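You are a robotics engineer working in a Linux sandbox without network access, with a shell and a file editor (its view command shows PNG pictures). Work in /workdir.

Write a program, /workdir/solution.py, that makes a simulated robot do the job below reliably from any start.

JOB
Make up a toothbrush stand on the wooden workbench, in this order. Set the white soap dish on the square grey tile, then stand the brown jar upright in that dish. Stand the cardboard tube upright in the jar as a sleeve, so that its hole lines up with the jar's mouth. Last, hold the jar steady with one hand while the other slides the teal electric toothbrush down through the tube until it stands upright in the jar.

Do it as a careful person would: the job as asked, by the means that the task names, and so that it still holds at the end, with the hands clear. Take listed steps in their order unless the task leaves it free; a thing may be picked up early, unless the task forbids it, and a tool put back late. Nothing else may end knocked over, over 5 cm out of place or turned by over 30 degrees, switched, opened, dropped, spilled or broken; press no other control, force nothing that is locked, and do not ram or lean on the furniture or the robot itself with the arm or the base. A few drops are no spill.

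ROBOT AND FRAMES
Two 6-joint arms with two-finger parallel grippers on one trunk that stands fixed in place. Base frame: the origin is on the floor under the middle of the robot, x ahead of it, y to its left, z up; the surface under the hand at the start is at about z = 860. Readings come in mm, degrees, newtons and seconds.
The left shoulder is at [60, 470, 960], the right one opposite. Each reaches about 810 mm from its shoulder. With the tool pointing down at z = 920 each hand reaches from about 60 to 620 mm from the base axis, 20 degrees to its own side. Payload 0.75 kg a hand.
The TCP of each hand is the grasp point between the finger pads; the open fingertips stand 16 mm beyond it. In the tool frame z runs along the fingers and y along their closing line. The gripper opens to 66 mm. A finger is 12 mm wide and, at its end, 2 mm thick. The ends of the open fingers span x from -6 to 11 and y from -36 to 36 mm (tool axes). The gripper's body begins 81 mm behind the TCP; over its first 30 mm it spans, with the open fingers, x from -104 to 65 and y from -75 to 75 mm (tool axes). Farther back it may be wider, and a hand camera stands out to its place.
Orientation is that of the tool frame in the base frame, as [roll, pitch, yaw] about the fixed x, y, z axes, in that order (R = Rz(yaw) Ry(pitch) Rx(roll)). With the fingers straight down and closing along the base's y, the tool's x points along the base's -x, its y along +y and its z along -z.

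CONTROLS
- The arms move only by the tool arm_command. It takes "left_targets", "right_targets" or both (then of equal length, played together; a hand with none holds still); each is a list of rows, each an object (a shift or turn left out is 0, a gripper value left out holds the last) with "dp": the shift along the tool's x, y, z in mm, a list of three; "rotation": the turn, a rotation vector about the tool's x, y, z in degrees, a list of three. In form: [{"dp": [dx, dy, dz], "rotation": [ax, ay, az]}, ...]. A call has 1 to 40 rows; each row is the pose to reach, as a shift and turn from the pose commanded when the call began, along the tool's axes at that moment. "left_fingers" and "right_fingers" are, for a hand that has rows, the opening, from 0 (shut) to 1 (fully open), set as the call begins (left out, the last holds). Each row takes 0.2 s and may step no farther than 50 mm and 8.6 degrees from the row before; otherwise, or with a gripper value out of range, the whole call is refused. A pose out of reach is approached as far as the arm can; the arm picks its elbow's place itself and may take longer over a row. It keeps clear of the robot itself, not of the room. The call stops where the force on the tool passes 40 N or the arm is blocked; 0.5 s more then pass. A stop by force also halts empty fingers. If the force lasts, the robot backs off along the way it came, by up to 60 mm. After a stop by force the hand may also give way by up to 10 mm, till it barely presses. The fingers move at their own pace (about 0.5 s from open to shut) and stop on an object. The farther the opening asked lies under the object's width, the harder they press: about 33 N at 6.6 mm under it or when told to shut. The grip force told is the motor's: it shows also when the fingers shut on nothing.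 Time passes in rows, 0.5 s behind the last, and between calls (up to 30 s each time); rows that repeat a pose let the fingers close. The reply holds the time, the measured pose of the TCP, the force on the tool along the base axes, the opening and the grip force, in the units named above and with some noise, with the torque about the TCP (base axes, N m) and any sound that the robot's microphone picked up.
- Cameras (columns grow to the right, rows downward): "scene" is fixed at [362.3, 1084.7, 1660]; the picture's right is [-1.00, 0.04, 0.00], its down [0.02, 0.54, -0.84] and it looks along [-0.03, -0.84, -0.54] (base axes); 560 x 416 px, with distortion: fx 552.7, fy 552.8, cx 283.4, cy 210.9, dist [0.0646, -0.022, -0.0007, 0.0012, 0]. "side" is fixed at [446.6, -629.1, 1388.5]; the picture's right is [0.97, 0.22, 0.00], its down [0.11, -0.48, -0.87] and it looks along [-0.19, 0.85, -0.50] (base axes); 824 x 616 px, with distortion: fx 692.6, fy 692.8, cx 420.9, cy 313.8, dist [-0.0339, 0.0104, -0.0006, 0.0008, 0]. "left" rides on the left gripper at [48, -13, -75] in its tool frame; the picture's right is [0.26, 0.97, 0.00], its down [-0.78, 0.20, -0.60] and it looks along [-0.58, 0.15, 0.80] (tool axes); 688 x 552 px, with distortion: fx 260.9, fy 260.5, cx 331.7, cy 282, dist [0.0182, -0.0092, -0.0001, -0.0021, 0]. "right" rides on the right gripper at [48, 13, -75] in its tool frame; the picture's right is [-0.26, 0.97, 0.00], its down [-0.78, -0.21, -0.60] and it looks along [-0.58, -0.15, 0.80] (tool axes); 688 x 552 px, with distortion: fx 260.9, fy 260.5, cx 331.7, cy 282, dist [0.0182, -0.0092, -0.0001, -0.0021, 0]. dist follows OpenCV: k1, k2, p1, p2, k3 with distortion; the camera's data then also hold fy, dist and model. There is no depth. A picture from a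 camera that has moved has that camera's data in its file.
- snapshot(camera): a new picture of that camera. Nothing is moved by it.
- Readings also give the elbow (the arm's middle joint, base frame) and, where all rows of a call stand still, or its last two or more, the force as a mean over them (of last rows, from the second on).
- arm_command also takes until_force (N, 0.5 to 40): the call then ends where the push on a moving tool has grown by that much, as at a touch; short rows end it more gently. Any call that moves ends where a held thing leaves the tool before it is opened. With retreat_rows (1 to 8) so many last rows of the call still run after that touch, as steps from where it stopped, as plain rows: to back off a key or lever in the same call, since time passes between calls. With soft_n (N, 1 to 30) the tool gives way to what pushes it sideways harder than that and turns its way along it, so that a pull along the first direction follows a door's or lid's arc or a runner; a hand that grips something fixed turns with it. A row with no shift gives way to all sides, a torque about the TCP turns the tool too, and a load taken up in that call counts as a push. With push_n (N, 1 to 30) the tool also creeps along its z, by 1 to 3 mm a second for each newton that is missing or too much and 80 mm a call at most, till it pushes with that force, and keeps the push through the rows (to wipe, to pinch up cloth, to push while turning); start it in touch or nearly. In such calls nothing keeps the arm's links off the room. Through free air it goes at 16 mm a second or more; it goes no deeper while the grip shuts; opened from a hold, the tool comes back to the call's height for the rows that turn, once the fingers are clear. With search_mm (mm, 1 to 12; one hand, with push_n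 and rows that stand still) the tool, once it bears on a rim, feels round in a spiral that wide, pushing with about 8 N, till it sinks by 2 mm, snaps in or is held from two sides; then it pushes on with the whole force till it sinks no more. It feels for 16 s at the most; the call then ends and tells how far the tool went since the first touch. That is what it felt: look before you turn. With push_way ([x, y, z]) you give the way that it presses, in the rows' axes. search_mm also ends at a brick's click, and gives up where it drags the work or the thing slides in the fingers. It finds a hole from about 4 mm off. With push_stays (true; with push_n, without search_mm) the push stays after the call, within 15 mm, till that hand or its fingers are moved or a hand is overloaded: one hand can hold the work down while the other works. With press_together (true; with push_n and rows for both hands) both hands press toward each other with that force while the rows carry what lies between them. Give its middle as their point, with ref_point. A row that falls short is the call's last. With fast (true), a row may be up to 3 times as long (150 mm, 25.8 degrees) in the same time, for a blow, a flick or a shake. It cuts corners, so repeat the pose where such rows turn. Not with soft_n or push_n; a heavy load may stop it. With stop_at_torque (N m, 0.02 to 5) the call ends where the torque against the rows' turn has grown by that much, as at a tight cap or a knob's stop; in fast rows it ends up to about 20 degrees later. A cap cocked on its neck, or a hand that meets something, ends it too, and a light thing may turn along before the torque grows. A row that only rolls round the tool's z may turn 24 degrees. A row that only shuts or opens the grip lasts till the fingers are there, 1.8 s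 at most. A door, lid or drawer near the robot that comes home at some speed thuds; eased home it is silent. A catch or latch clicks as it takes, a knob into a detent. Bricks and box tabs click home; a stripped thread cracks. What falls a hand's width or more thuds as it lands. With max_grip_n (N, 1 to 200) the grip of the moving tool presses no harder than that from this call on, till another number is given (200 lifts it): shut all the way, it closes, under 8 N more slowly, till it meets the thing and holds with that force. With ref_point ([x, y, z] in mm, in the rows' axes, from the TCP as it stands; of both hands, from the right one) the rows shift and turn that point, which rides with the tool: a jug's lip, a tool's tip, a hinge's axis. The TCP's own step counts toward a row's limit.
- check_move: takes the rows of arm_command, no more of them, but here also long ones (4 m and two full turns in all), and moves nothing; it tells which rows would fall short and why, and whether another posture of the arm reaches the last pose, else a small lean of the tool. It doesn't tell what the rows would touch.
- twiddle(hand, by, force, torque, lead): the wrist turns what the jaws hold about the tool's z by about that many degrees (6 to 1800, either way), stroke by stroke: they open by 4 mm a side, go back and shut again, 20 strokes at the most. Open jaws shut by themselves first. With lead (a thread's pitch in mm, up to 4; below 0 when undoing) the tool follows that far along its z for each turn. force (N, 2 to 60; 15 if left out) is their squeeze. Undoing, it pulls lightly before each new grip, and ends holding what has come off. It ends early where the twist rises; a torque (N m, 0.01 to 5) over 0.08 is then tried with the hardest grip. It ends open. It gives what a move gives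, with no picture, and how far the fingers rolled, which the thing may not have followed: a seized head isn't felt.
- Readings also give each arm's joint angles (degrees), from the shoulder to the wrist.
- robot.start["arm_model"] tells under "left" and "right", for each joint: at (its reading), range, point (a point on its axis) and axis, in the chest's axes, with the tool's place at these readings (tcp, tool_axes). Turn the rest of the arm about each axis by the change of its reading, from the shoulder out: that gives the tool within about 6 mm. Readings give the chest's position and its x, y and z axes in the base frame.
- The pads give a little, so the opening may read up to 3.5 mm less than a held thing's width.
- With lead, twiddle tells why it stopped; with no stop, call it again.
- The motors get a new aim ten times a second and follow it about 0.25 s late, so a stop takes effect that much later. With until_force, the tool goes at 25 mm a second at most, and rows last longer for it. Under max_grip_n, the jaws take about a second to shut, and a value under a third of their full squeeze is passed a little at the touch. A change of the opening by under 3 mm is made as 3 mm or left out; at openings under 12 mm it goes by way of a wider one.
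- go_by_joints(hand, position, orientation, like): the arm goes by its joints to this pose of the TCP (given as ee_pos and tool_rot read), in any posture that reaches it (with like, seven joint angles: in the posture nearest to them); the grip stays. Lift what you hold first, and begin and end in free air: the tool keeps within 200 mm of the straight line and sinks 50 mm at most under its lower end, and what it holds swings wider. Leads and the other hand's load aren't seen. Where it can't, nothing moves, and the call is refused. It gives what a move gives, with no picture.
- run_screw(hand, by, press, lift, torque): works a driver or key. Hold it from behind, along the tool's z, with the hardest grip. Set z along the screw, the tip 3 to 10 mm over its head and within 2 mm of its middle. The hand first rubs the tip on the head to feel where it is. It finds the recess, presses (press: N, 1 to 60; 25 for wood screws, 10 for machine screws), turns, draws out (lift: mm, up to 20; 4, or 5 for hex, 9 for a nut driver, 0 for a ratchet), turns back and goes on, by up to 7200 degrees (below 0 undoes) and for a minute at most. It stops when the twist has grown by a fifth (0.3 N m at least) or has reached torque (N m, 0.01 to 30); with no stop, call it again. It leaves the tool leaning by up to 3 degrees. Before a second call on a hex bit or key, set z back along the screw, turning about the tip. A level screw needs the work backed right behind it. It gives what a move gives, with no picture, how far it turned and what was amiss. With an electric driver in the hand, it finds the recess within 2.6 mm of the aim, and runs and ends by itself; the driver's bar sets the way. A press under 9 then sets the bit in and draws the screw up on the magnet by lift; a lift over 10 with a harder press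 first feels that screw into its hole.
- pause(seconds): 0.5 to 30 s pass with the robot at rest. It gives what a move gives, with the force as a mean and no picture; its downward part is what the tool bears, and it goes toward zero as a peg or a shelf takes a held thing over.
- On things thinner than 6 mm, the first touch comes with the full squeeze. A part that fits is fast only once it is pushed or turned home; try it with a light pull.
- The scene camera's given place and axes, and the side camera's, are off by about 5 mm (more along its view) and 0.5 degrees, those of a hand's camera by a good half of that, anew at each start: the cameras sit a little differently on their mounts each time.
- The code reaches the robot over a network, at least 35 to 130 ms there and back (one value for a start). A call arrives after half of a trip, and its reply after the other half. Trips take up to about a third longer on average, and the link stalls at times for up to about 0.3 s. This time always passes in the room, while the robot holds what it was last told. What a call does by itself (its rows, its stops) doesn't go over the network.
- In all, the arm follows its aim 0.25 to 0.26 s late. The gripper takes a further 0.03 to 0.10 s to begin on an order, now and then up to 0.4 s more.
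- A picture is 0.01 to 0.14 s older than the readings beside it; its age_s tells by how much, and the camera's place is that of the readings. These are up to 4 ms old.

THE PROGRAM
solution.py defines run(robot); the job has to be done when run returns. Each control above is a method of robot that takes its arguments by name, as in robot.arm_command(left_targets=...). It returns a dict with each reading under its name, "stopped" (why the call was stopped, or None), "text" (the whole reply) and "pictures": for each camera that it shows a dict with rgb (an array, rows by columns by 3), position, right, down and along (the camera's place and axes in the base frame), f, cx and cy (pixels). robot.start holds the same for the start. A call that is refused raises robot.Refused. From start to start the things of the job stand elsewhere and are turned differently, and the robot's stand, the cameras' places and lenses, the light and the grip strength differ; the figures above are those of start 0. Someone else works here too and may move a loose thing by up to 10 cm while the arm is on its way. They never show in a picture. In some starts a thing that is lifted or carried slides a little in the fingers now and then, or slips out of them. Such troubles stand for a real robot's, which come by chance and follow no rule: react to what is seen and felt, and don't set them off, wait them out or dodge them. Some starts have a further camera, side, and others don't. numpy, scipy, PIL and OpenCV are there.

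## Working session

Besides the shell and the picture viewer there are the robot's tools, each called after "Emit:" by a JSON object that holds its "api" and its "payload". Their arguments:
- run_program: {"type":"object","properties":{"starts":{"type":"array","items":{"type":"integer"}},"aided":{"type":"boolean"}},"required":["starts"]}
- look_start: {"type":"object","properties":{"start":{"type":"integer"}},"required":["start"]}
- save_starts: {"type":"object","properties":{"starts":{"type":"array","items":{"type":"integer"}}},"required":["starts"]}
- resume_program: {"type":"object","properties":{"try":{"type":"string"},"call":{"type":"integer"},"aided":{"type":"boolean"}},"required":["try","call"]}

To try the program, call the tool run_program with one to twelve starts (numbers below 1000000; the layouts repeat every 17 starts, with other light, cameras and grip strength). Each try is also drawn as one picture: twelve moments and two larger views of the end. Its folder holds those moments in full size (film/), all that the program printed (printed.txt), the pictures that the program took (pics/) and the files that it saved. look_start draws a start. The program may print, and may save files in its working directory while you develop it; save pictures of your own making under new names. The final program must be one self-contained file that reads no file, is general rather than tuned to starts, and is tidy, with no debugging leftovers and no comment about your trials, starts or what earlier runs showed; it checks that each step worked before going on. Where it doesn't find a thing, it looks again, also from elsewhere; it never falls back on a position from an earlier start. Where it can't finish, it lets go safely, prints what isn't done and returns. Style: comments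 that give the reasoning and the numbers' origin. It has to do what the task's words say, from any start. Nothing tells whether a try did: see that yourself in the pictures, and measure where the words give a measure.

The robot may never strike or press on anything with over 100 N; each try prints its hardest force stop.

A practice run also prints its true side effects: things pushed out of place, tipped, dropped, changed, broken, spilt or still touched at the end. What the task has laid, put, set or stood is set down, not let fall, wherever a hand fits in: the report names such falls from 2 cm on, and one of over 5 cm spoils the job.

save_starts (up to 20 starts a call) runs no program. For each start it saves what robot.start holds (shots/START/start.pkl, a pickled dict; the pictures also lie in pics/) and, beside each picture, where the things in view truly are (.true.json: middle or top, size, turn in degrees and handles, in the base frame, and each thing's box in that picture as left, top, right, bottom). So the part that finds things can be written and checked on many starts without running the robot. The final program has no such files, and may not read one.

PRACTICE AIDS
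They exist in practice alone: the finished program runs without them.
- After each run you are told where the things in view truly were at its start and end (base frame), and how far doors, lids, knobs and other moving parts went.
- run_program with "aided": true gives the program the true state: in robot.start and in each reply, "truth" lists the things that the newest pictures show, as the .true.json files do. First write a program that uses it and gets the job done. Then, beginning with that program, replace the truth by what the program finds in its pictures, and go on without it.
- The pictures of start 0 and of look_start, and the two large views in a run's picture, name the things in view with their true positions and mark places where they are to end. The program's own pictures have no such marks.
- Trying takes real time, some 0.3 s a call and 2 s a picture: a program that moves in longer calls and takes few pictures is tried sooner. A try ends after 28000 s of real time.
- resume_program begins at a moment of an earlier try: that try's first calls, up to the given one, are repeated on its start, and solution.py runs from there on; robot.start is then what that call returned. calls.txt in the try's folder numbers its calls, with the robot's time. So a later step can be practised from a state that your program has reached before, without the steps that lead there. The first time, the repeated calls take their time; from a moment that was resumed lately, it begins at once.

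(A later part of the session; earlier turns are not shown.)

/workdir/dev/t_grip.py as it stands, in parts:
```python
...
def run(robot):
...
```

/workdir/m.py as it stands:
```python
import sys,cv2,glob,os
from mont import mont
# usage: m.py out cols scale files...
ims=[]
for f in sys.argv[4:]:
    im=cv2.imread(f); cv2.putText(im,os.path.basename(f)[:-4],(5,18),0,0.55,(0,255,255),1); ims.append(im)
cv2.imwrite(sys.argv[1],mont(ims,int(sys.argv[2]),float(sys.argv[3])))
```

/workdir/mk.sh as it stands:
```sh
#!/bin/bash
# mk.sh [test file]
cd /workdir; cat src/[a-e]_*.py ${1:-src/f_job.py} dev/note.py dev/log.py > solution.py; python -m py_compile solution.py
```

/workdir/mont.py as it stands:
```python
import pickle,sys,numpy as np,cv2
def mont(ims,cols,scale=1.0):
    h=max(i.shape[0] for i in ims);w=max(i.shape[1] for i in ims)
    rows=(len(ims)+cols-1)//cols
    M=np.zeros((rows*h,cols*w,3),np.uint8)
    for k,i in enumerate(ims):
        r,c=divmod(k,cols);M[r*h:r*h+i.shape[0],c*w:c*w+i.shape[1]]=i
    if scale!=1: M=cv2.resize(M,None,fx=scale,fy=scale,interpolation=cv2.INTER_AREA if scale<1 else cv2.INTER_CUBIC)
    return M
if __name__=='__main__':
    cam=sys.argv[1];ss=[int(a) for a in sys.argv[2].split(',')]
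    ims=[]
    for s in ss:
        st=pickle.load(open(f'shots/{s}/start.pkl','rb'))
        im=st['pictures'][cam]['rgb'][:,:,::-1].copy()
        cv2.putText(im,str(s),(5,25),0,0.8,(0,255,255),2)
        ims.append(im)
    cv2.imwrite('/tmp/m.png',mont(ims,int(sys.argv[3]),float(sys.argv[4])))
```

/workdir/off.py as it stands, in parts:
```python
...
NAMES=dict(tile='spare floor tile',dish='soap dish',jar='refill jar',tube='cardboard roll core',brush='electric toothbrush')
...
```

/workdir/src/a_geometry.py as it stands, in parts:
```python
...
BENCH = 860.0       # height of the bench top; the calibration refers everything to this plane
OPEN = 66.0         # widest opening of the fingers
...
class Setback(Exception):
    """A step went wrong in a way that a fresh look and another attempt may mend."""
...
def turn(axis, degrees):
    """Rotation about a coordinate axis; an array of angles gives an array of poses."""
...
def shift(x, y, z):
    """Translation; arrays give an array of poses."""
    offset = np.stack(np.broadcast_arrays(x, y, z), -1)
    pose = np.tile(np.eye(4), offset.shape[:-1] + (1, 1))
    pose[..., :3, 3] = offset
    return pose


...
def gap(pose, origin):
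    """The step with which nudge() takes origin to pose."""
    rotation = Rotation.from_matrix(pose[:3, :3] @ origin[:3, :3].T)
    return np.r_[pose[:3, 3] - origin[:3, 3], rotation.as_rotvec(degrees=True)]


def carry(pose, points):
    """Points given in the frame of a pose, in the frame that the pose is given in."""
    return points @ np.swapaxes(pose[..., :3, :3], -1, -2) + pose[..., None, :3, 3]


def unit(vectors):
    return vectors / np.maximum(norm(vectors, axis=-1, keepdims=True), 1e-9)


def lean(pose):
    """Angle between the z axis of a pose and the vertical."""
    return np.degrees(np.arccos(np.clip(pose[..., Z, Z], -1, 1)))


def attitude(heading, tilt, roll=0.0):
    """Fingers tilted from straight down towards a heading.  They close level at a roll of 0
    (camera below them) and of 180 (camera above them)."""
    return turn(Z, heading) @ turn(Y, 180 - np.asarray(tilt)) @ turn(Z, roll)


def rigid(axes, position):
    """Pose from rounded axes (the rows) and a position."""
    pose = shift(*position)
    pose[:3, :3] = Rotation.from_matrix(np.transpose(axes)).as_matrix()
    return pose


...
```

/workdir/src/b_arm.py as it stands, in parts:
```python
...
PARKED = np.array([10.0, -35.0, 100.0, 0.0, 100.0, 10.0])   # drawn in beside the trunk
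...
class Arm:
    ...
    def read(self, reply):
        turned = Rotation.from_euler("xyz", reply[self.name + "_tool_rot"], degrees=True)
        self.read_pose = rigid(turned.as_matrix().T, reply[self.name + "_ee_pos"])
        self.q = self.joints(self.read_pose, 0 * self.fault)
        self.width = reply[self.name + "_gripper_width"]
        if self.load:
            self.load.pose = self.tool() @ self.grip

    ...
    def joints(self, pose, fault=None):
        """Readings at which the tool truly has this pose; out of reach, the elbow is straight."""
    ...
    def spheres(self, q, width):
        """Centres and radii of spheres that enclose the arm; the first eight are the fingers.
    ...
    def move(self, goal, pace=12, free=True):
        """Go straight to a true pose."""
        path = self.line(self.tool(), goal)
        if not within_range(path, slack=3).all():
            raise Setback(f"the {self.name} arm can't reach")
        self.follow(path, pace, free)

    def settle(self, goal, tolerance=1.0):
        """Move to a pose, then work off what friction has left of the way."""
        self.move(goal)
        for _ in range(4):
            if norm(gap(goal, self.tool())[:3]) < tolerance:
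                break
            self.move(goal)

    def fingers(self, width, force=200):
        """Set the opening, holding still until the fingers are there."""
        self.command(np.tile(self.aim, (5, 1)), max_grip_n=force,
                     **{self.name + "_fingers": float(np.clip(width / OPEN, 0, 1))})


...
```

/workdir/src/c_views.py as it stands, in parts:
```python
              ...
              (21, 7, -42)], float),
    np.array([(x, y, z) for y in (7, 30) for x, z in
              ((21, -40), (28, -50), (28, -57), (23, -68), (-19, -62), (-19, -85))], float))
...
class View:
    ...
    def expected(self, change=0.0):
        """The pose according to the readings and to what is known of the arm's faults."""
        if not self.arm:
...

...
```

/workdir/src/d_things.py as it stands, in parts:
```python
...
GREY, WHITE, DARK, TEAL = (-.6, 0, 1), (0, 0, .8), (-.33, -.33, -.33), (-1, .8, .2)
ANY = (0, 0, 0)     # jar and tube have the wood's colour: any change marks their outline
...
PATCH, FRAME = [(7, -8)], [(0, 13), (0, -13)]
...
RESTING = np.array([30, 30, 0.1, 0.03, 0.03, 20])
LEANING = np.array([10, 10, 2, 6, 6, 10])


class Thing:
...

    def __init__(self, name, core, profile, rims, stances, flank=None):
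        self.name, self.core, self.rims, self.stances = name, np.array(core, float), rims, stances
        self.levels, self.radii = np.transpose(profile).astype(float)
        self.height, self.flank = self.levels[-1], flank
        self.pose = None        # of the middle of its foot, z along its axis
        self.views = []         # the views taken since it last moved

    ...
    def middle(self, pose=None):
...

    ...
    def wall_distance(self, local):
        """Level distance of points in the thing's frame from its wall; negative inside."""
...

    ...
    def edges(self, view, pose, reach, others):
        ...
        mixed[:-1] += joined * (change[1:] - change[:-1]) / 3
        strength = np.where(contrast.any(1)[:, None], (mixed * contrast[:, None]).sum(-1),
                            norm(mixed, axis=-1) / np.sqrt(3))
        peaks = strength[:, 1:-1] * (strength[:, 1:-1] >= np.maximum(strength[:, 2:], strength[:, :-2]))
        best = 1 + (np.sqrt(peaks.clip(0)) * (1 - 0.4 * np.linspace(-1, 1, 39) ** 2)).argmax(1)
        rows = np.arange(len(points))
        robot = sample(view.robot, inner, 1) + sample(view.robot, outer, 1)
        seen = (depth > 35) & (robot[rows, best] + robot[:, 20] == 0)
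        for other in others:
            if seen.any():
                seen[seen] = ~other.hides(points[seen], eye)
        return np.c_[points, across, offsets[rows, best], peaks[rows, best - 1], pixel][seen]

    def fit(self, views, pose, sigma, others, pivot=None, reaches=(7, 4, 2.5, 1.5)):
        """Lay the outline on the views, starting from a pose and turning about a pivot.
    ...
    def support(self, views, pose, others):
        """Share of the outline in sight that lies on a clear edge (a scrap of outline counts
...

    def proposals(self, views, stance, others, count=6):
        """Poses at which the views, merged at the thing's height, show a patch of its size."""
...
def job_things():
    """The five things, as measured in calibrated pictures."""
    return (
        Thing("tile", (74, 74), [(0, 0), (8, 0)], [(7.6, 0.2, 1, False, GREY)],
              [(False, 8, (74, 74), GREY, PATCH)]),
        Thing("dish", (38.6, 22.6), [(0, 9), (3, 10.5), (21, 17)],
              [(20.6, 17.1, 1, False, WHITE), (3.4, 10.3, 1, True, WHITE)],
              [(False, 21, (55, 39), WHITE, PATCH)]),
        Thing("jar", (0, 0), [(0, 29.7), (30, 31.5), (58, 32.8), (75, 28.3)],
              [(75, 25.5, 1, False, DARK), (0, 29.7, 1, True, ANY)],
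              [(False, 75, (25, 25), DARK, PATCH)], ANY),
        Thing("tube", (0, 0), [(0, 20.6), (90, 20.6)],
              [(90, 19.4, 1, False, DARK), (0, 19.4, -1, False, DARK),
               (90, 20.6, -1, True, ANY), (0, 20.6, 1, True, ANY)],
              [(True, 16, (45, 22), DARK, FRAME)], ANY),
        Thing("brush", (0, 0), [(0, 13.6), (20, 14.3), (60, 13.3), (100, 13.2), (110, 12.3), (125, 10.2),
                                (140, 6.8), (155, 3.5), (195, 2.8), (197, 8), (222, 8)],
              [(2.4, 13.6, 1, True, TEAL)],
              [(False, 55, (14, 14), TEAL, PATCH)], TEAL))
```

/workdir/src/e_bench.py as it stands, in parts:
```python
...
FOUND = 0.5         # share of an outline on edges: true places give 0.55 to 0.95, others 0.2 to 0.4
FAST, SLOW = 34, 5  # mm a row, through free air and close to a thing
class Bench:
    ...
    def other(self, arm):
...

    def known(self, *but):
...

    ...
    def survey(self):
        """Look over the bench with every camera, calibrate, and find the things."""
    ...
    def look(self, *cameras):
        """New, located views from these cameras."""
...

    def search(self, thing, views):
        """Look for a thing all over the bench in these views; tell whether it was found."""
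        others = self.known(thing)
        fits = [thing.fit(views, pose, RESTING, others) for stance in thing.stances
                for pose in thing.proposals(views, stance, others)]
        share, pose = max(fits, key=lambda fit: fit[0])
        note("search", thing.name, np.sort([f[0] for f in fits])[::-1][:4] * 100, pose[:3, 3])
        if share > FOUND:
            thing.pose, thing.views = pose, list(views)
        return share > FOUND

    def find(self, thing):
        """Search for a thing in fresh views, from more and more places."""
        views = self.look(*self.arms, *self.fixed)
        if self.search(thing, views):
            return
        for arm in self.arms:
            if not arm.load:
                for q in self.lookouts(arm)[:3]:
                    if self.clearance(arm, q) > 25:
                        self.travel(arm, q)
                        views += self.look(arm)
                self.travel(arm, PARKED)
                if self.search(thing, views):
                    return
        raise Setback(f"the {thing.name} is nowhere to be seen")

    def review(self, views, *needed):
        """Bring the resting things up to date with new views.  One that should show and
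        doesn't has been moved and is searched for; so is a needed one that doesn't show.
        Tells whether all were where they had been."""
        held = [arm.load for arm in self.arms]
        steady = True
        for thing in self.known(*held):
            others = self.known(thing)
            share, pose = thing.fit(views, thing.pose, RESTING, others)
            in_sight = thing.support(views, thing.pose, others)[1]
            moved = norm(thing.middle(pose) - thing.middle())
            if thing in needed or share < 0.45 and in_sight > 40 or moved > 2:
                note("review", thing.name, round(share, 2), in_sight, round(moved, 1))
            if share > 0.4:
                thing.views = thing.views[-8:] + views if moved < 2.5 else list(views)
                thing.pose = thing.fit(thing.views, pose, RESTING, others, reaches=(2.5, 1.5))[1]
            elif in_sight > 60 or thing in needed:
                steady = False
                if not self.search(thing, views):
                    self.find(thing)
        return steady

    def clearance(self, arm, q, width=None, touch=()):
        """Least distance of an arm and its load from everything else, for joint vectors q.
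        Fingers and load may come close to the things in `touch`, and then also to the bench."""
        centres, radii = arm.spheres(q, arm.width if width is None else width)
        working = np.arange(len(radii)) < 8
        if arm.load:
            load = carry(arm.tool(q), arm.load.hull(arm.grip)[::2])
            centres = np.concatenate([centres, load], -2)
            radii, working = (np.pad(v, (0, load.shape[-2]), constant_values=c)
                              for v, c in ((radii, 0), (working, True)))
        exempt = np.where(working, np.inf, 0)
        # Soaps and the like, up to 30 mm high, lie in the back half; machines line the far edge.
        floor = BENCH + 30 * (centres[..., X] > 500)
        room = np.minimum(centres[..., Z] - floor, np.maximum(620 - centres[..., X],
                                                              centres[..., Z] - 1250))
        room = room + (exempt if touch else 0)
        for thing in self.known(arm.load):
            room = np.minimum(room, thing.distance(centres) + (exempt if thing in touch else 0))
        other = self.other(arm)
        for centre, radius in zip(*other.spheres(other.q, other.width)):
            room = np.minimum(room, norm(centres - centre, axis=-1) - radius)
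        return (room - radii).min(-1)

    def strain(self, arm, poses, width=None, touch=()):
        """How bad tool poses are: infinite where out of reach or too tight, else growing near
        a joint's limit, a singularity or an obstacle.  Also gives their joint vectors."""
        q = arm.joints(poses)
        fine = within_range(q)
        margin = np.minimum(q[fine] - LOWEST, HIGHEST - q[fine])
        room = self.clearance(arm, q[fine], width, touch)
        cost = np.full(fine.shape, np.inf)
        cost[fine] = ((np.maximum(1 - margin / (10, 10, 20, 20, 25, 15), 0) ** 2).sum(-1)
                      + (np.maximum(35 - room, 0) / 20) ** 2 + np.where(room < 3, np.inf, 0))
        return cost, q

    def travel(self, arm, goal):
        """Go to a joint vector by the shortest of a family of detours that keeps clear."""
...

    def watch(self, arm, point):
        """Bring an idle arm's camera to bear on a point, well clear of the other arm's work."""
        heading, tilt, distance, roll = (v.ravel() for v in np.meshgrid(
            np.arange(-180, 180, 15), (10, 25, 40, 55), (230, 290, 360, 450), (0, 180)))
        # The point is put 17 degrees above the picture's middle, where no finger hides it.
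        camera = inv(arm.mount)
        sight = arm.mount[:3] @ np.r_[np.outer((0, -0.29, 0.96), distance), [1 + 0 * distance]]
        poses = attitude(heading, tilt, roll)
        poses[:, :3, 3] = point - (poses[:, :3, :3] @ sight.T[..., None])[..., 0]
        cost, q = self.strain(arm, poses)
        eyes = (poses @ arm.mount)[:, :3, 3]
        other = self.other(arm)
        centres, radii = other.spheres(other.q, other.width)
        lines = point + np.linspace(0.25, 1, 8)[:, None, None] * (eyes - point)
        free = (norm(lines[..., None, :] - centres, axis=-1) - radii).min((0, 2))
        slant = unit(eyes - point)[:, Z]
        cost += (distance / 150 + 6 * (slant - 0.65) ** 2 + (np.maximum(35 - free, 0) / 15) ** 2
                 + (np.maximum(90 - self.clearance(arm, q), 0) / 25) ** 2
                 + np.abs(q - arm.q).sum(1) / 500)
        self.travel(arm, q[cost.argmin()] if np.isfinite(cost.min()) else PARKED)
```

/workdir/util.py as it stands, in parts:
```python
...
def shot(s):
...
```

Emit:
{"api": "run_program", "payload": {"starts": [22], "aided": true}}

```text
start 22: the program ran to its end; ended at 233 s after 129 calls; force stops 0; side effects: none; picture: runs/007_start22/film.png
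truly, at the start (base frame, mm): soap dish middle [303.0, -107.0, 871.0], turned -33.0 degrees; spare floor tile middle [402.0, 142.0, 864.0], turned 169.0 degrees; refill jar middle [443.0, -53.0, 897.0], turned 17.0 degrees; cardboard roll core middle [375.0, 270.0, 880.0], turned 90.0 degrees; electric toothbrush middle [470.0, 290.0, 971.0], turned -40.0 degrees; soap blank middle [537.0, -75.0, 869.0], turned -126.0 degrees; soap end middle [571.0, 150.0, 865.0], turned -114.0 degrees; soap end middle [580.0, 90.0, 865.0], turned -64.0 degrees; scaled tap aerator middle [580.0, 300.0, 867.0], turned -90.0 degrees; soap blank middle [562.0, -185.0, 869.0], turned -103.0 degrees; soap end middle [582.0, 30.0, 865.0], turned -69.0 degrees; tap aerator middle [589.0, 340.0, 867.0], turned -90.0 degrees; soap blank middle [547.0, -270.0, 869.0], turned -62.0 degrees; tap aerator middle [579.0, 380.0, 867.0], turned -90.0 degrees
truly, at the end (base frame, mm): soap dish middle [302.0, -109.0, 871.0], turned -35.0 degrees; spare floor tile middle [402.0, 142.0, 864.0], turned 169.0 degrees; refill jar middle [360.0, -20.0, 897.0], turned 15.0 degrees; cardboard roll core middle [375.0, 270.0, 880.0], turned 90.0 degrees; electric toothbrush middle [470.0, 290.0, 971.0], turned -40.0 degrees; soap blank middle [537.0, -75.0, 869.0], turned -126.0 degrees; soap end middle [582.0, 30.0, 865.0], turned -69.0 degrees; soap blank middle [562.0, -185.0, 869.0], turned -103.0 degrees; soap end middle [580.0, 90.0, 865.0], turned -64.0 degrees; soap blank middle [547.0, -270.0, 869.0], turned -62.0 degrees; soap end middle [571.0, 150.0, 865.0], turned -114.0 degrees; travel soap case lid middle [525.0, -380.0, 891.0], turned to -0.0 degrees (shut 0.0, open 100.0); travel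 soap case middle [527.0, -380.0, 874.0], turned -90.0 degrees; scaled shower rose middle [557.0, 480.0, 871.0], turned -90.0 degrees; bobbin middle [592.0, -370.0, 866.0], turned -90.0 degrees; tap aerator middle [579.0, 380.0, 867.0], turned -90.0 degrees
truly, parts that move: jaw of peg one turns from 0 (shut) to 16 (open) degrees: -0 at the start, -0 to -0 on the way, -0 at the end; jaw of peg four turns from 0 (shut) to 16 (open) degrees: -0 at the start, -0 to -0 on the way, -0 at the end; jaw of peg two turns from 0 (shut) to 16 (open) degrees: -0 at the start, -0 to -0 on the way, -0 at the end; jaw of peg five turns from 0 (shut) to 16 (open) degrees: -0 at the start, -0 to -0 on the way, -0 at the end; travel soap case lid turns from 0 (shut) to 100 (open) degrees: -0 at the start, -0 to -0 on the way, -0 at the end; soap press lever turns from 0 (shut) to 62 (open) degrees: -0 at the start, -0 to -0 on the way, -0 at the end; soap press die slides from 0 (shut) to 28 (open) mm: 0 at the start, 0 to 0 on the way, 0 at the end; soap press tray slides from 0 (shut) to 85 (open) mm: 0 at the start, 0 to 0 on the way, 0 at the end
search tile [96.2 26.9 24.6 24.4] [403.  141.5 859.9]
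search dish [89.1 24.5 24.1 22.4] [ 304.5 -107.4  860. ]
search jar [85.7 45.5 32.7 30.7] [444.2 -53.3 859.9]
search brush [88.4 21.6 19.6 16.4] [470.2 289.2 860. ]
search tube [66.1 66.1 38.8 38.8] [420.7 270.1 880.6]
cost 0.0
review dish 0.87 52 0.4
review tube 0.62 14 15.5
dish w 5.1 ([303.0, -108.0, 873.0], 4, -36.0)
lifted 3.4 ([301.0, -111.0, 893.0], 15, -34.0)
0.7855159441630045 [ -4.3  -6.3  21.9 -11.1   7.6  -0.7]
review dish 0.86 51 2.7
cost 0.05609137331219866
review tile 0.38 5 3.3
review jar 0.82 83 0.5
jar ([443.0, -53.0, 897.0], 0, 17.0)
in [-0.6  0.3 -4.2 -0.1  0.3  0.2] ([443.0, -53.0, 897.0], 0, 17.0)
w 60.6 ([443.0, -53.0, 898.0], 0, 17.0)
lifted 60.6 ([444.0, -55.0, 920.0], 0, 16.0)
review jar 0.83 169 0.8
review tube 0.52 93 8.5
left ([443.0, -52.0, 897.0], 0, 16.0)
cost 0.5665796004655886
review jar 0.64 49 0.8
jar ([443.0, -52.0, 897.0], 0, 16.0)
in [-0.1  0.7  1.8  0.1  0.2  0. ] ([443.0, -52.0, 897.0], 0, 16.0)
w 59.8 ([443.0, -53.0, 898.0], 0, 16.0)
lifted 59.8 ([442.0, -54.0, 913.0], 0, 16.0)
review jar 0.8 132 0.5
left ([442.0, -53.0, 897.0], 0, 16.0)
cost 0.0
review tile 0.18 21 10.1
review jar 0.18 84 1.1
search jar [43.2 37.2 30.3 25.4] [668.1 251.7 860. ]
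search jar [31.2 24.1 22.3 18.6] [324.5  50.8 860. ]
search jar [33.1 28.8 28.4 21.6] [713.5 338.7 860. ]
search jar [85.3 41.4 23.5 22.6] [361.1 -18.7 860. ]
review tube 0.29 18 16.9
review brush 0.85 111 7.3
jar ([360.0, -18.0, 897.0], 0, 13.0)
in [-0.2 -0.2 -1.1 -0.1  0.2 -0.3] ([360.0, -18.0, 897.0], 0, 13.0)
w 64.2 ([361.0, -17.0, 898.0], 0, 13.0)
lifted 64.2 ([361.0, -19.0, 916.0], 0, 13.0)
review jar 0.83 170 1.7
review tube 0.43 184 0.4
review brush 0.85 135 8.1
left ([360.0, -20.0, 897.0], 0, 15.0)
```

```bash
cd /workdir; ls runs/007_start22/pics | grep png | tr '\n' ' ' | cut -c230-; python - <<'E'
import glob,subprocess
f=sorted(glob.glob('/workdir/runs/007_start22/pics/*.png'))[16:]
subprocess.run(['python','m.py','/tmp/m.png','4','0.5']+f[:16])
E
```

```text
 048_right.png 050_right.png 051_side.png 053_right.png 054_scene.png 055_side.png 060_right.png 065_right.png 073_right.png 076_right.png 077_side.png 079_right.png 080_side.png 085_right.png 086_side.png 088_right.png 097_right.png 099_right.png 100_side.png 102_right.png 103_side.png 108_right.png 109_side.png 112_right.png 113_left.png 114_right.png 115_scene.png 116_side.png 118_left.png 120_left.png 123_left.png 126_right.png 129_right.png 131_right.png 141_right.png 144_right.png 145_side.png 147_right.png 148_side.png 152_right.png 153_side.png 
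```

View /tmp/m.png

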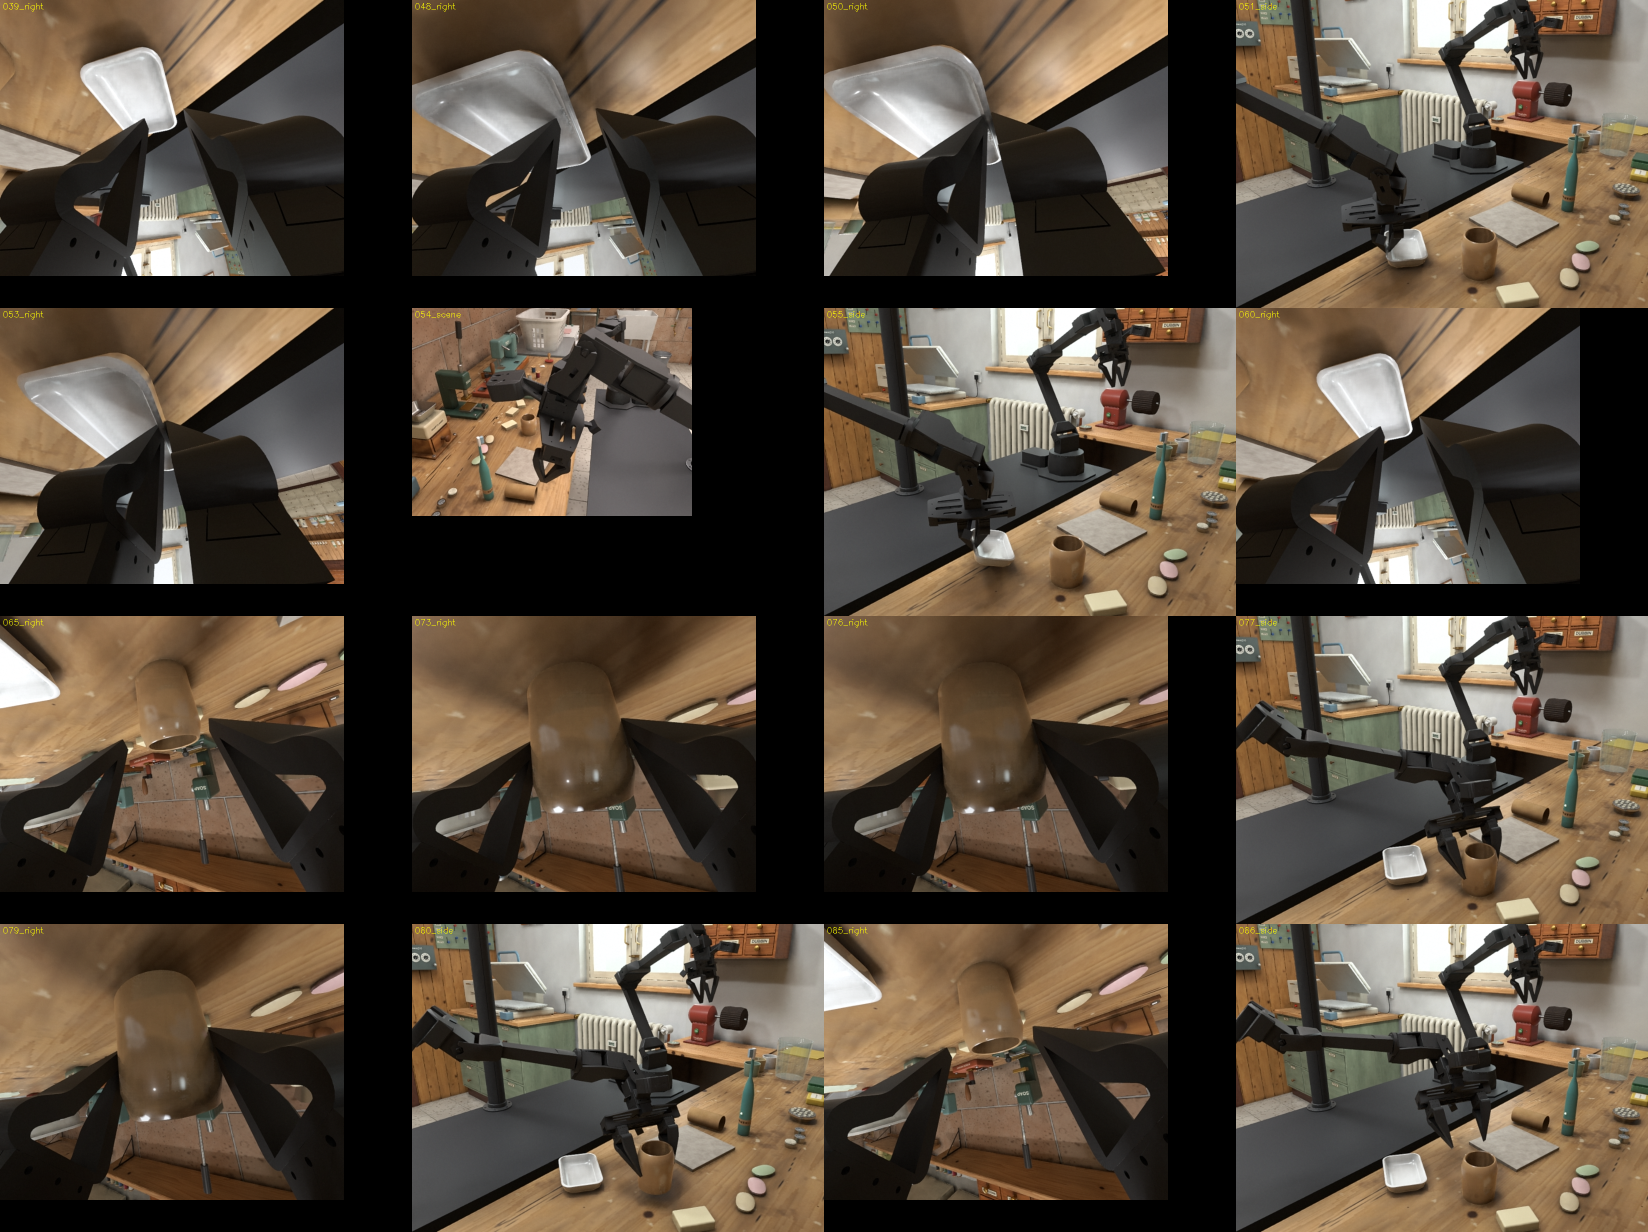

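```bash
cd /workdir; python - <<'E'
s=open('src/c_views.py').read()
s=s.replace("for y in (7, 30) for x, z in","for y in (7, 44) for x, z in")
open('src/c_views.py','w').write(s)

s=open('src/e_bench.py').read()
a=s.index("    def search(self"); b=s.index("    def find(self")
s=s[:a]+'''    def ground(self, point, thing):
        """Height of what a thing would rest on at this point: the bench or an earlier thing."""
        beneath = [other for other in self.things[:self.things.index(thing)]
                   if other.pose is not None and other.floor and lean(other.pose) < 10
                   and other.wall_distance(carry(inv(other.pose), point[None] * (1, 1, 0)
                                                 + (0, 0, other.pose[Z, 3])))[0] < 0]
        return max([BENCH] + [other.pose[Z, 3] + other.floor for other in beneath])

    def search(self, thing, views):
        """Look for a thing all over the bench in these views; tell whether it was found."""
        others = self.known(thing)
        poses = [pose for stance in thing.stances for pose in thing.proposals(views, stance, others)]
        fits = [thing.fit(views, shift(0, 0, self.ground(thing.middle(pose), thing) - BENCH) @ pose,
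                          RESTING, others, reaches=(10, 6, 3.5, 2)) for pose in poses]
        share, pose = max(fits, key=lambda fit: fit[0])
        note("search", thing.name, np.sort([f[0] for f in fits])[::-1][:4] * 100, pose[:3, 3], quiet=share > .6)
        if share > FOUND:
            thing.pose, thing.views = pose, list(views)
        return share > FOUND

'''+s[b:]
a=s.index("    def review(self"); b=s.index("    def clearance(")
s=s[:a]+'''    def review(self, views, *needed):
        """Check the resting things against new views, and refine the place of those needed
        next.  One that should show and doesn't has been moved, and is searched for."""
        for thing in self.known(*(arm.load for arm in self.arms)):
            others = self.known(thing)
            before, in_sight = thing.support(views, thing.pose, others)
            if in_sight < (25 if thing in needed else 60):
                continue
            share, pose = thing.fit(views, thing.pose, NUDGED, others)
            note("review", thing.name, round(before, 2), round(share, 2), in_sight, gap(pose, thing.pose)[:2], quiet=share > .45)
            if share < 0.35:
                if not self.search(thing, views) and (thing in needed or share < 0.22):
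                    self.find(thing)
            elif before < 0.6 * share and share > FOUND:
                thing.pose, thing.views = pose, list(views)
            elif thing in needed:
                thing.views = thing.views[-10:] + views
                thing.pose = thing.fit(thing.views, thing.pose, NUDGED, others, reaches=(3, 1.5))[1]

'''+s[b:]
s=s.replace("def clearance(self, arm, q, width=None, touch=()):","def clearance(self, arm, q, width=None, touch=(), against=None):")
s=s.replace('''and then also to the bench."""''','''and then also to the bench.
        `against` gives postures of the other arm to reckon with, instead of its present one."""''')
s=s.replace('''        for centre, radius in zip(*other.spheres(other.q, other.width)):
            room = np.minimum(room, norm(centres - centre, axis=-1) - radius)
''','''        for posture in [other.q] if against is None else against:
            for centre, radius in zip(*other.spheres(posture, other.width)):
                room = np.minimum(room, norm(centres - centre, axis=-1) - radius)
''')
s=s.replace("def strain(self, arm, poses, width=None, touch=()):","def strain(self, arm, poses, *how):").replace("self.clearance(arm, q[fine], width, touch)","self.clearance(arm, q[fine], *how)")
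s=s.replace('''an obstacle.  Also gives their joint vectors."""''','''an obstacle.  `how` is passed on to clearance()."""''').replace("        return cost, q\n","        return cost\n")
a=s.index("    def watch(self")
s=s[:a]+'''    def watch(self, arm, point, against):
        """Bring an idle arm's camera to bear on a point, well clear of the postures that the
        other arm is going to take."""
        heading, tilt, distance, roll = combinations(
            range(0, 360, 15), (10, 25, 40, 55), (230, 290, 360, 450), (0, 180))
        # The point is put 17 degrees above the picture's middle, where no finger hides it.
        poses = attitude(heading, tilt, roll)
        sight = (poses @ arm.mount @ shift(0, -0.29 * distance, 0.96 * distance))[:, :3, 3]
        poses[:, :3, 3] = point - sight
        q, eyes = arm.joints(poses), (poses @ arm.mount)[:, :3, 3]
        lines = point + np.linspace(0.25, 1, 8)[:, None, None] * (eyes - point)
        centres, radii = self.other(arm).spheres(against[-1], OPEN)
        free = (norm(lines[..., None, :] - centres, axis=-1) - radii).min((0, 2))
        room = self.clearance(arm, q, OPEN, (), against)
        cost = (self.strain(arm, poses) + distance / 150
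                + 6 * (unit(eyes - point)[:, Z] - 0.65) ** 2       # best from 40 degrees up
                + (np.maximum(35 - free, 0) / 15) ** 2 + (np.maximum(90 - room, 0) / 25) ** 2)
        note("watch", round(cost.min(), 1), q[cost.argmin()], quiet=True)
        self.travel(arm, q[cost.argmin()] if cost.min() < 12 else PARKED)

'''
open('src/e_bench.py','w').write(s)

s=open('src/a_geometry.py').read()
s=s.replace('''def rigid(''','''def combinations(*choices):
    """Every combination of the choices, as one array for each."""
    return np.transpose(list(itertools.product(*choices)))


def rigid(''')
open('src/a_geometry.py','w').write(s)

s=open('src/d_things.py').read()
s=s.replace("LEANING = np.array([10, 10, 2, 6, 6, 10])\n","NUDGED = np.array([2, 2, 0.1, 0.03, 0.03, 2])\nLEANING = np.array([3, 3, 2, 4, 4, 4])\nHELD = np.array([2, 2, 3, 4, 4, 4])\n")
s=s.replace("stances, flank=None):","stances, flank=None, floor=None):").replace("self.height, self.flank = self.levels[-1], flank","self.height, self.flank, self.floor = self.levels[-1], flank, floor")
s=s.replace("(74, 74), GREY, PATCH)])","(74, 74), GREY, PATCH)], floor=8)").replace("(55, 39), WHITE, PATCH)])","(55, 39), WHITE, PATCH)], floor=4)").replace("DARK, PATCH)], ANY)","DARK, PATCH)], ANY, floor=4)")
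s=s.replace("        for other in others:\n            best[other","        for other in others if tipped else ():\n            best[other")
open('src/d_things.py','w').write(s)
E
cat > src/f_job.py <<'E'

# ---------------------------------------------------------------------------------- the job

STANDOFF = 70       # the hand stops this far back along its fingers for a last look
TIP_CORNERS = np.array([(-2.0, 0, 16), (9, 0, 17)])


def round_grips(height, short, tilts, rolls=(0, 180)):
    """Tool poses, in a round thing's frame, whose pads cross its axis at this height.  The TCP
    stays `short` of the axis; the pads' middle line lies at x = 3 in the tool."""
    heading, tilt, roll = combinations(range(0, 360, 10), tilts, rolls)
    return shift(0, 0, height) @ attitude(heading, tilt, roll) @ shift(-3, 0, -short)


def wall_grips(dish):
    """The dish is wider than the fingers open, so they pinch the middle of a wall, which
    flares by 15 degrees; tilting along the wall lengthens the reach."""
    wall, heading, tilt, roll = combinations(range(4), (0, 180), (0, 15, 30, 40, 50), (0, 180))
    return (turn(Z, 90 * wall) @ shift(0, dish.core[1 - wall % 2] + 13, 14) @ turn(X, -15)
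            @ attitude(heading, tilt, roll) @ shift(-3, 0, -11))


class Step:
    """Standing a thing on the floor of `seat`, lined up with `guide`, whose rim it has to pass.

    grips, opening, force: how it is taken; widths: the openings that mean it is held;
    tolerance: how far it may stand from the guide's middle; liking: a cost for each grip.
    """

    def __init__(self, thing, seat, guide, grips, opening, force, widths, tolerance, liking):
        self.thing, self.seat, self.guide, self.grips = thing, seat, guide, grips
        self.opening, self.force, self.widths = opening, force, widths
        self.tolerance, self.liking = tolerance, liking(grips)

    def goal(self):
        return shift(*self.guide.middle()[:2], self.seat.pose[Z, 3] + self.seat.floor)

    def depth(self):
        """How far the thing's foot goes down past the guide's rim."""
        return self.guide.pose[Z, 3] + self.guide.height - self.goal()[Z, 3]

    def done(self):
        miss = self.thing.pose[:3, 3] - self.goal()[:3, 3]
        return (norm(miss[:2]) < self.tolerance and abs(miss[Z]) < 5
                and lean(self.thing.pose) < 7)


def steepness(grips):
    """Angle between the fingers and the thing's downward axis."""
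    return 180 - lean(grips)


class Job(Bench):
    def __init__(self, robot):
        super().__init__(robot)
        tile, dish, jar, tube, brush = self.things
        self.steps = [
            # A long wall is nearer to the dish's weight than a short one.
            Step(dish, tile, tile, wall_grips(dish), 32, 25, (1, 8), 20,
                 lambda g: np.abs(g[:, X, 3]) / 40 + steepness(g) / 60),
            # At 36 mm the jar is 63 mm wide, so the fingers just fit, above the dish's rim.
            Step(jar, dish, dish, round_grips(36, 7, (40, 48, 55, 62)), OPEN, 25, (56, 64.5), 16,
                 lambda g: np.abs(steepness(g) - 50) / 20),
            # Only the top 19 mm of the tube stay above the jar.  Card wants a light grip.
            Step(tube, jar, jar, round_grips(82, 9, (35, 45, 55, 65)), 62, 5, (33, 44), 7,
                 lambda g: np.abs(steepness(g) - 50) / 20),
            # The brush is held just above where the tube ends, the camera looking down it.
            Step(brush, jar, tube, round_grips(105, 7, (55, 62, 70)), 60, 25, (17, 30), 8,
                 lambda g: 3.0 * (g[:, Z, X] < 0))]
        self.holder = None      # the arm that steadies the jar
        self.origin = None      # where the thing in hand was taken from

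    def plan(self, step, arms):
        """Choose the arm and the grip that serve best for both taking and setting down.
        Gives them and the arm's postures at the thing, over the goal and at the goal."""
        thing, best = step.thing, (np.inf,)
        # Both ends of the tube are alike, so either may become its foot.
        poses = [thing.pose] + [thing.pose @ shift(0, 0, thing.height) @ turn(Y, 180)] * (
            thing is self.tube)
        for arm, pose in itertools.product(arms, poses):
            taking = pose @ step.grips
            # The fingers have to point down and to close about level.
            usable = (taking[:, Z, Z] < -0.3) & (np.abs(taking[:, Z, Y]) < (
                0.4 if lean(pose) < 45 else 0.08))
            cost = step.liking + np.where(usable, 0, np.inf)
            for approach in (taking, taking @ shift(0, 0, -STANDOFF), shift(0, 0, 25) @ taking):
                cost += self.strain(arm, approach, step.opening, (thing,))
            for k in np.argsort(cost)[:40]:
                if cost[k] >= best[0]:
                    break
                setting, extra = self.setting(arm, step, step.grips[k])
                q = arm.joints(np.array([taking[k], shift(0, 0, step.depth() + 15) @ setting, setting]))
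                total = cost[k] + extra + np.abs(q[1] - q[0])[3:].sum() / 300
                if total < best[0]:
                    best = total, arm, pose, step.grips[k], q
        if len(best) == 1:
            raise Setback(f"no grip on the {thing.name} is within reach")
        note("plan", thing.name, round(best[0], 1), best[1].name, int(steepness(best[3])), best[4][[0, 2]].round().astype(int).tolist())
        thing.pose = best[2]
        return best[1], best[3], best[4]

    def setting(self, arm, step, grip):
        """The best tool pose for standing the thing at its goal, turned any way, and its cost."""
        poses = step.goal() @ turn(Z, np.arange(0, 360, 10)) @ grip
        touch = (step.thing, *self.things[:self.things.index(step.thing)])
        cost = sum(self.strain(arm, way, np.mean(step.widths), touch) for way in
                   (poses, shift(0, 0, step.depth() + 20) @ poses, poses @ shift(0, 0, -STANDOFF)))
        if arm.load:
            cost += np.abs(arm.joints(poses) - arm.q)[:, 3:].sum(1) / 300
        return poses[cost.argmin()], cost.min()

    def grasp(self, arm, thing, grip, step, force):
        """Go to a thing, look once more from close by, and close the fingers on it."""
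        planned = thing.pose
        self.travel(arm, arm.joints(planned @ grip @ shift(0, 0, -STANDOFF)))
        if abs(arm.width - step.opening) > 3:
            arm.fingers(step.opening)
        for back in (27, 0):
            self.review(self.look(arm, *([self.other(arm), *self.fixed] if back else [])), thing)
            if norm(gap(thing.pose, planned)[:3]) > 12 or lean(inv(planned) @ thing.pose) > 12:
                raise Setback(f"the {thing.name} has been moved")
            # A round thing's turn about its axis means nothing, so the planned one is kept.
            if not thing.core.any():
                spin = gap(inv(planned) @ thing.pose, np.eye(4))[5]
                thing.pose = thing.pose @ turn(Z, -spin)
            goal = thing.pose @ grip @ shift(0, 0, -back)
            if back:
                arm.settle(goal, 0.7)
            else:
                arm.move(goal, 3)
                if norm(gap(goal, arm.tool())[:3]) > 1.5:
                    arm.move(goal, 3, free=False)
        note("at", thing.name, gap(arm.tool(), goal)[:3], quiet=True)
        arm.fingers(0, force)
        if not step.widths[0] < arm.width < step.widths[1]:
            raise Setback(f"the fingers closed to {arm.width} mm, not on the {thing.name}")

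    def fetch(self, arm, step, grip):
        """Take the step's thing and lift it a little."""
        self.grasp(arm, step.thing, grip, step, step.force)
        self.origin = step.thing.pose
        arm.load, arm.grip = step.thing, inv(grip)
        arm.move(shift(0, 0, 20) @ arm.tool(), SLOW)
        self.inspect_load(arm, step, self.look(arm, *self.fixed))

    def inspect_load(self, arm, step, views):
        """Measure how the thing lies in the fingers: it may have slid down or swung."""
        thing, tool = arm.load, arm.tool()
        pads = tool @ shift(3, 0, 8)
        starts = [shift(0, 0, -slide) @ pads @ turn(Y, swing) @ inv(pads) @ tool @ arm.grip
                  for slide, swing in ((0, 0), (7, 0), (14, 0), (0, 10), (0, -10), (0, 22), (0, -22))]
        fits = [thing.fit(views, start, HELD, self.known(thing), pads[:3, 3]) for start in starts]
        # The grip as last known is given up only for a clearly better fit.
        share, pose = max([(fits[0][0] + 0.04, fits[0][1])] + fits[1:], key=lambda fit: fit[0])
        note("load", thing.name, arm.width, round(share, 2), gap(pose, tool @ arm.grip))
        if share < 0.35 or not step.widths[0] < arm.width < step.widths[1]:
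            raise Setback(f"the {thing.name} is not in the fingers")
        thing.pose, arm.grip = pose, inv(tool) @ pose

    def deliver(self, arm, step):
        """Carry the thing over its goal, line it up by sight, lower it, and let go."""
        thing, cameras = step.thing, [arm, self.other(arm), *self.fixed]
        for _ in range(6):
            seated, cost = self.setting(arm, step, inv(arm.grip))
            if not np.isfinite(cost):
                raise Setback(f"the {thing.name} can't be brought to the {step.guide.name}")
            miss = thing.pose[:3, 3] - step.goal()[:3, 3]
            if norm(miss[:2]) > 15:
                self.travel(arm, arm.joints(shift(0, 0, step.depth() + 20) @ seated))
            arm.settle(shift(0, 0, step.depth() + 10) @ seated)
            views = self.look(*cameras)
            self.inspect_load(arm, step, views)
            self.review(views, step.guide)
            miss = thing.pose[:3, 3] - step.goal()[:3, 3]
            if norm(miss[:2]) < 2.5 and lean(thing.pose) < 2.5:
                break
        else:
            raise Setback(f"the {thing.name} doesn't line up with the {step.guide.name}")
        upright = turn(Z, np.degrees(np.arctan2(thing.pose[Y, X], thing.pose[X, X])))
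        seated = step.goal() @ upright @ inv(arm.grip)
        # 1 mm beyond the seat makes a light touch, unless the fingers would meet the rim first.
        spare = carry(seated, TIP_CORNERS)[:, Z].min() - step.goal()[Z, 3] - step.depth()
        stop = max(-1.0, 2.5 - spare)
        arm.settle(shift(0, 0, step.depth() + 6) @ seated, 0.8)
        for height in (stop + 6, stop):
            arm.move(shift(0, 0, height) @ seated, SLOW if height > stop else 2, free=False)
            short = gap(arm.tool(), shift(0, 0, height) @ seated)
            note("down", thing.name, round(height, 1), short[:3], arm.width)
        if short[Z] > 12:
            raise Setback(f"the {thing.name} doesn't go down into the {step.guide.name}")
        self.release(arm, step.opening)
        self.inspect(thing, step.goal() @ upright, self.look(*cameras))

    def release(self, arm, opening):
        """Open the fingers and draw them back."""
        arm.load = None
        arm.fingers(opening)
        arm.move(arm.tool() @ shift(0, 0, -STANDOFF), 6)

    def inspect(self, thing, expected, views):
        """Measure how a thing stands that has just been set down."""
        share, pose = thing.fit(views, expected, LEANING, self.known(thing))
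        note("stands", thing.name, round(share, 2), gap(pose, expected))
        thing.pose, thing.views = pose, list(views)
        if share < 0.4:
            self.find(thing)
        elif lean(pose) < 3 and abs(pose[Z, 3] - expected[Z, 3]) < 3:
            # It stands flat on its seat, which is known better than the pictures tell it.
            flat = shift(*(thing.middle(pose) - thing.middle(expected)) * (1, 1, 0)) @ expected
            thing.pose = thing.fit(views, flat, NUDGED, self.known(thing))[1]

    def steady(self, arm, against):
        """Hold the jar where it stands.  The hand comes in low and flat, with its camera
        beneath, which leaves the space over the tube to the brush."""
        grips = round_grips(38, 8, (58, 63, 68), (0,))
        cost = sum(self.strain(arm, self.jar.pose @ grips @ shift(0, 0, -back), OPEN,
                               (self.jar, self.tube, self.dish), against) for back in (0, STANDOFF))
        if not np.isfinite(cost.min()):
            raise Setback("the jar can't be reached to steady it")
        note("steady", round(cost.min(), 1), int(steepness(grips[cost.argmin()])), arm.joints(self.jar.pose @ grips[cost.argmin()]))
        self.grasp(arm, self.jar, grips[cost.argmin()], self.steps[1], 12)
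        self.holder = arm

    def let_jar_go(self):
        if self.holder:
            holder, self.holder = self.holder, None
            self.release(holder, OPEN)

    def perform(self, step):
        """Carry out a step, or what is left of it if the thing is still in hand."""
        arm = next((arm for arm in self.arms if arm.load), None)
        if not arm:
            arms = [self.other(self.holder)] if self.holder else self.arms
            arm, grip, postures = self.plan(step, arms)
            if step.thing is not self.brush:
                self.watch(self.other(arm), step.goal()[:3, 3] + (0, 0, step.depth()), postures)
            elif not self.holder:
                self.watch(arm, self.tube.middle(), [PARKED])
                self.steady(self.other(arm), postures)
                self.review(self.look(arm, *self.fixed), self.jar, self.tube)
                arm, grip, _ = self.plan(step, [arm])
            self.fetch(arm, step, grip)
        self.deliver(arm, step)
        self.let_jar_go()
        self.stand_back()

    def stand_back(self):
        """Park the free hands and look over everything."""
        for arm in self.arms:
            if not arm.load and arm is not self.holder:
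                self.travel(arm, PARKED)
        self.review(self.look(*self.arms, *self.fixed))

    def recover(self, step):
        """After a setback: keep what is still held, else draw back and find the thing anew."""
        for arm in self.arms:
            if arm.load:
                try:
                    self.inspect_load(arm, step, self.look(*self.arms, *self.fixed))
                    rise = step.goal()[Z, 3] + step.depth() + 15 - arm.load.pose[Z, 3]
                    arm.move(shift(0, 0, np.clip(rise, 0, 110)) @ arm.tool(), SLOW)
                except Setback:
                    arm.load = None
                    arm.fingers(step.opening)
                    arm.move(shift(0, 0, 20) @ arm.tool() @ shift(0, 0, -STANDOFF), 8)
                    self.find(step.thing)
            elif arm is not self.holder and self.clearance(arm, arm.q) < 15:
                self.release(arm, OPEN if arm.width > 20 else step.opening)

    def work(self):
        self.survey()
        for _ in range(len(self.steps) + 10):
            step = next((step for step in self.steps if not step.done()), None)
            if step is None:
                return
            try:
                self.perform(step)
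            except Setback as setback:
                print("Trying again:", setback)
                self.recover(step)
        raise Setback("too many attempts")


def run(robot):
    job = Job(robot)
    try:
        job.work()
        print("The toothbrush stand is made up.")
    except (Setback, robot.Refused) as trouble:
        print("Not finished:", trouble)
E
cat > dev/note.py <<'E'

_NOTES=[]
def note(*a,quiet=False):
    s=' '.join(str(np.round(x,1)) if isinstance(x,np.ndarray) else str(x) for x in a)
    _NOTES.append(f'#{len(_G[0].log) if _G else 0} '+s)
_G=[]
_print=print
def print(*a):
    note('!!',*a); _print(*a)
E
cat > dev/log.py <<'E'


# ---- development wrapper: logs every reply
import pickle, time, traceback
_run = run
class _Log:
    def __init__(s, robot):
        s._r = robot; s.start = robot.start; s.Refused = robot.Refused; s.log = [('start', {}, robot.start)]
    def __getattr__(s, name):
        def call(**k):
            try: r = getattr(s._r, name)(**k)
            except s.Refused as e: s.log.append((name, k, {'refused': str(e)})); raise
            s.log.append((name, k, r)); return r
        return call
def run(robot):
    np.set_printoptions(suppress=True, precision=1, linewidth=200)
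    g = _Log(robot); _G.append(g)
    try: _run(g)
    except Exception: _print(traceback.format_exc()[-900:])
    finally: pickle.dump(g.log, open('log.pkl', 'wb')); open('notes.txt', 'w').write('\n'.join(_NOTES)+'\n')
E
./mk.sh; cat > t18.py <<'E'
# planner on all layouts, from the true places
from off import *
import util
note=lambda *a,**k:print('  ',*a); import off; off.note=note
for s in range(17):
    st,T=util.shot(s)
    class R: start=st
    j=Job(R)
    for a in j.arms: a.q=PARKED.copy()
    for th in j.things:
        t=T[NAMES[th.name]]; th.pose=shift(*t['centre'][:2],860)@turn(Z,t['yaw'])
    j.tube.pose=shift(*T[NAMES['tube']]['centre'][:2],880.6)@shift(-45,0,0)@turn(Y,90)
    out=[]; t0=time.time(); off.note=lambda *a,**k:out.append(f"{a[1]} {a[2]} {a[3][0]} {a[4]}" if a[0]=='plan' else f"hold {a[1]} {a[2]}")
    for step in j.steps:
        try:
            arm,g,q=j.plan(step,j.arms)
            if step.thing is j.brush:
                o=j.other(arm); j.grasp=lambda a,th,g,*x:setattr(a,'q',a.joints(th.pose@g)); j.steady(o,q); arm,g,q=j.plan(step,[arm])
            step.thing.pose=arm.tool(q[2])@inv(g)
        except Setback as e: out.append(str(e)); step.thing.pose=step.goal()
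    print(s,' | '.join(out),round(time.time()-t0))
E
python t18.py
```

```text
0 dish 0.8 l 33 | jar 0.2 l 48 | tube 1.1 l 54 | brush 0.2 l 70 | hold 1.0 68 | brush 0.3 l 70 1
1 dish 0.6 r 14 | jar 0.3 r 48 | tube 0.7 l 54 | brush 0.1 l 70 | hold 0.1 58 | brush 0.1 l 70 1
2 dish 0.7 r 21 | jar 0.4 l 48 | tube 1.0 l 54 | brush 0.3 l 61 | hold 0.2 63 | brush 0.1 l 70 1
3 dish 0.5 r 21 | jar 0.3 r 48 | tube 1.4 l 54 | brush 0.1 l 70 | hold 0.2 63 | brush 0.1 l 70 1
4 dish 0.6 r 21 | jar 0.4 r 48 | tube 0.7 l 54 | brush 1.0 l 61 | hold 0.0 63 | brush 0.1 l 70 1
5 dish 0.6 l 21 | jar 0.3 l 48 | tube 2.5 l 45 | brush 0.2 l 70 | hold 0.6 68 | brush 0.2 l 61 1
6 dish 0.7 l 14 | jar 0.7 l 54 | tube 1.0 l 54 | brush 0.2 l 70 | hold 1.0 68 | brush 0.3 l 61 1
7 dish 0.9 r 21 | jar 0.3 r 48 | tube 0.8 l 54 | brush 0.2 l 70 | hold 0.0 58 | brush 0.2 l 70 1
8 dish 0.8 r 21 | jar 0.3 r 48 | tube 0.9 l 54 | brush 0.2 l 70 | hold 0.6 68 | brush 0.2 l 70 1
9 dish 0.5 r 21 | jar 0.3 r 48 | tube 0.8 l 54 | brush 0.1 l 70 | hold 0.2 58 | brush 0.2 l 61 1
10 dish 0.7 r 21 | jar 0.2 l 48 | tube 0.8 l 54 | brush 0.2 l 61 | hold 0.5 68 | brush 0.2 l 61 1
11 dish 0.8 l 21 | jar 0.6 r 48 | tube 2.0 l 45 | brush 0.3 l 70 | hold 0.1 63 | brush 0.2 l 70 1
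12 dish 0.6 r 21 | jar 0.4 r 48 | tube 0.7 l 54 | brush 0.2 l 70 | hold 1.0 68 | brush 0.3 l 70 1
13 dish 0.5 r 14 | jar 0.3 r 48 | tube 0.8 l 54 | brush 0.2 l 70 | hold 0.2 63 | brush 0.2 l 70 1
14 dish 0.5 r 14 | jar 0.3 r 48 | tube 0.9 l 54 | brush 0.2 l 61 | hold 0.5 63 | brush 0.2 l 61 1
15 dish 0.5 l 21 | jar 0.4 r 48 | tube 1.7 l 54 | brush 0.2 l 61 | hold 0.5 68 | brush 0.2 l 61 1
16 dish 0.4 l 14 | jar 0.4 l 48 | tube 0.8 l 54 | brush 1.1 l 61 | hold 0.5 68 | brush 0.8 l 70 0
```

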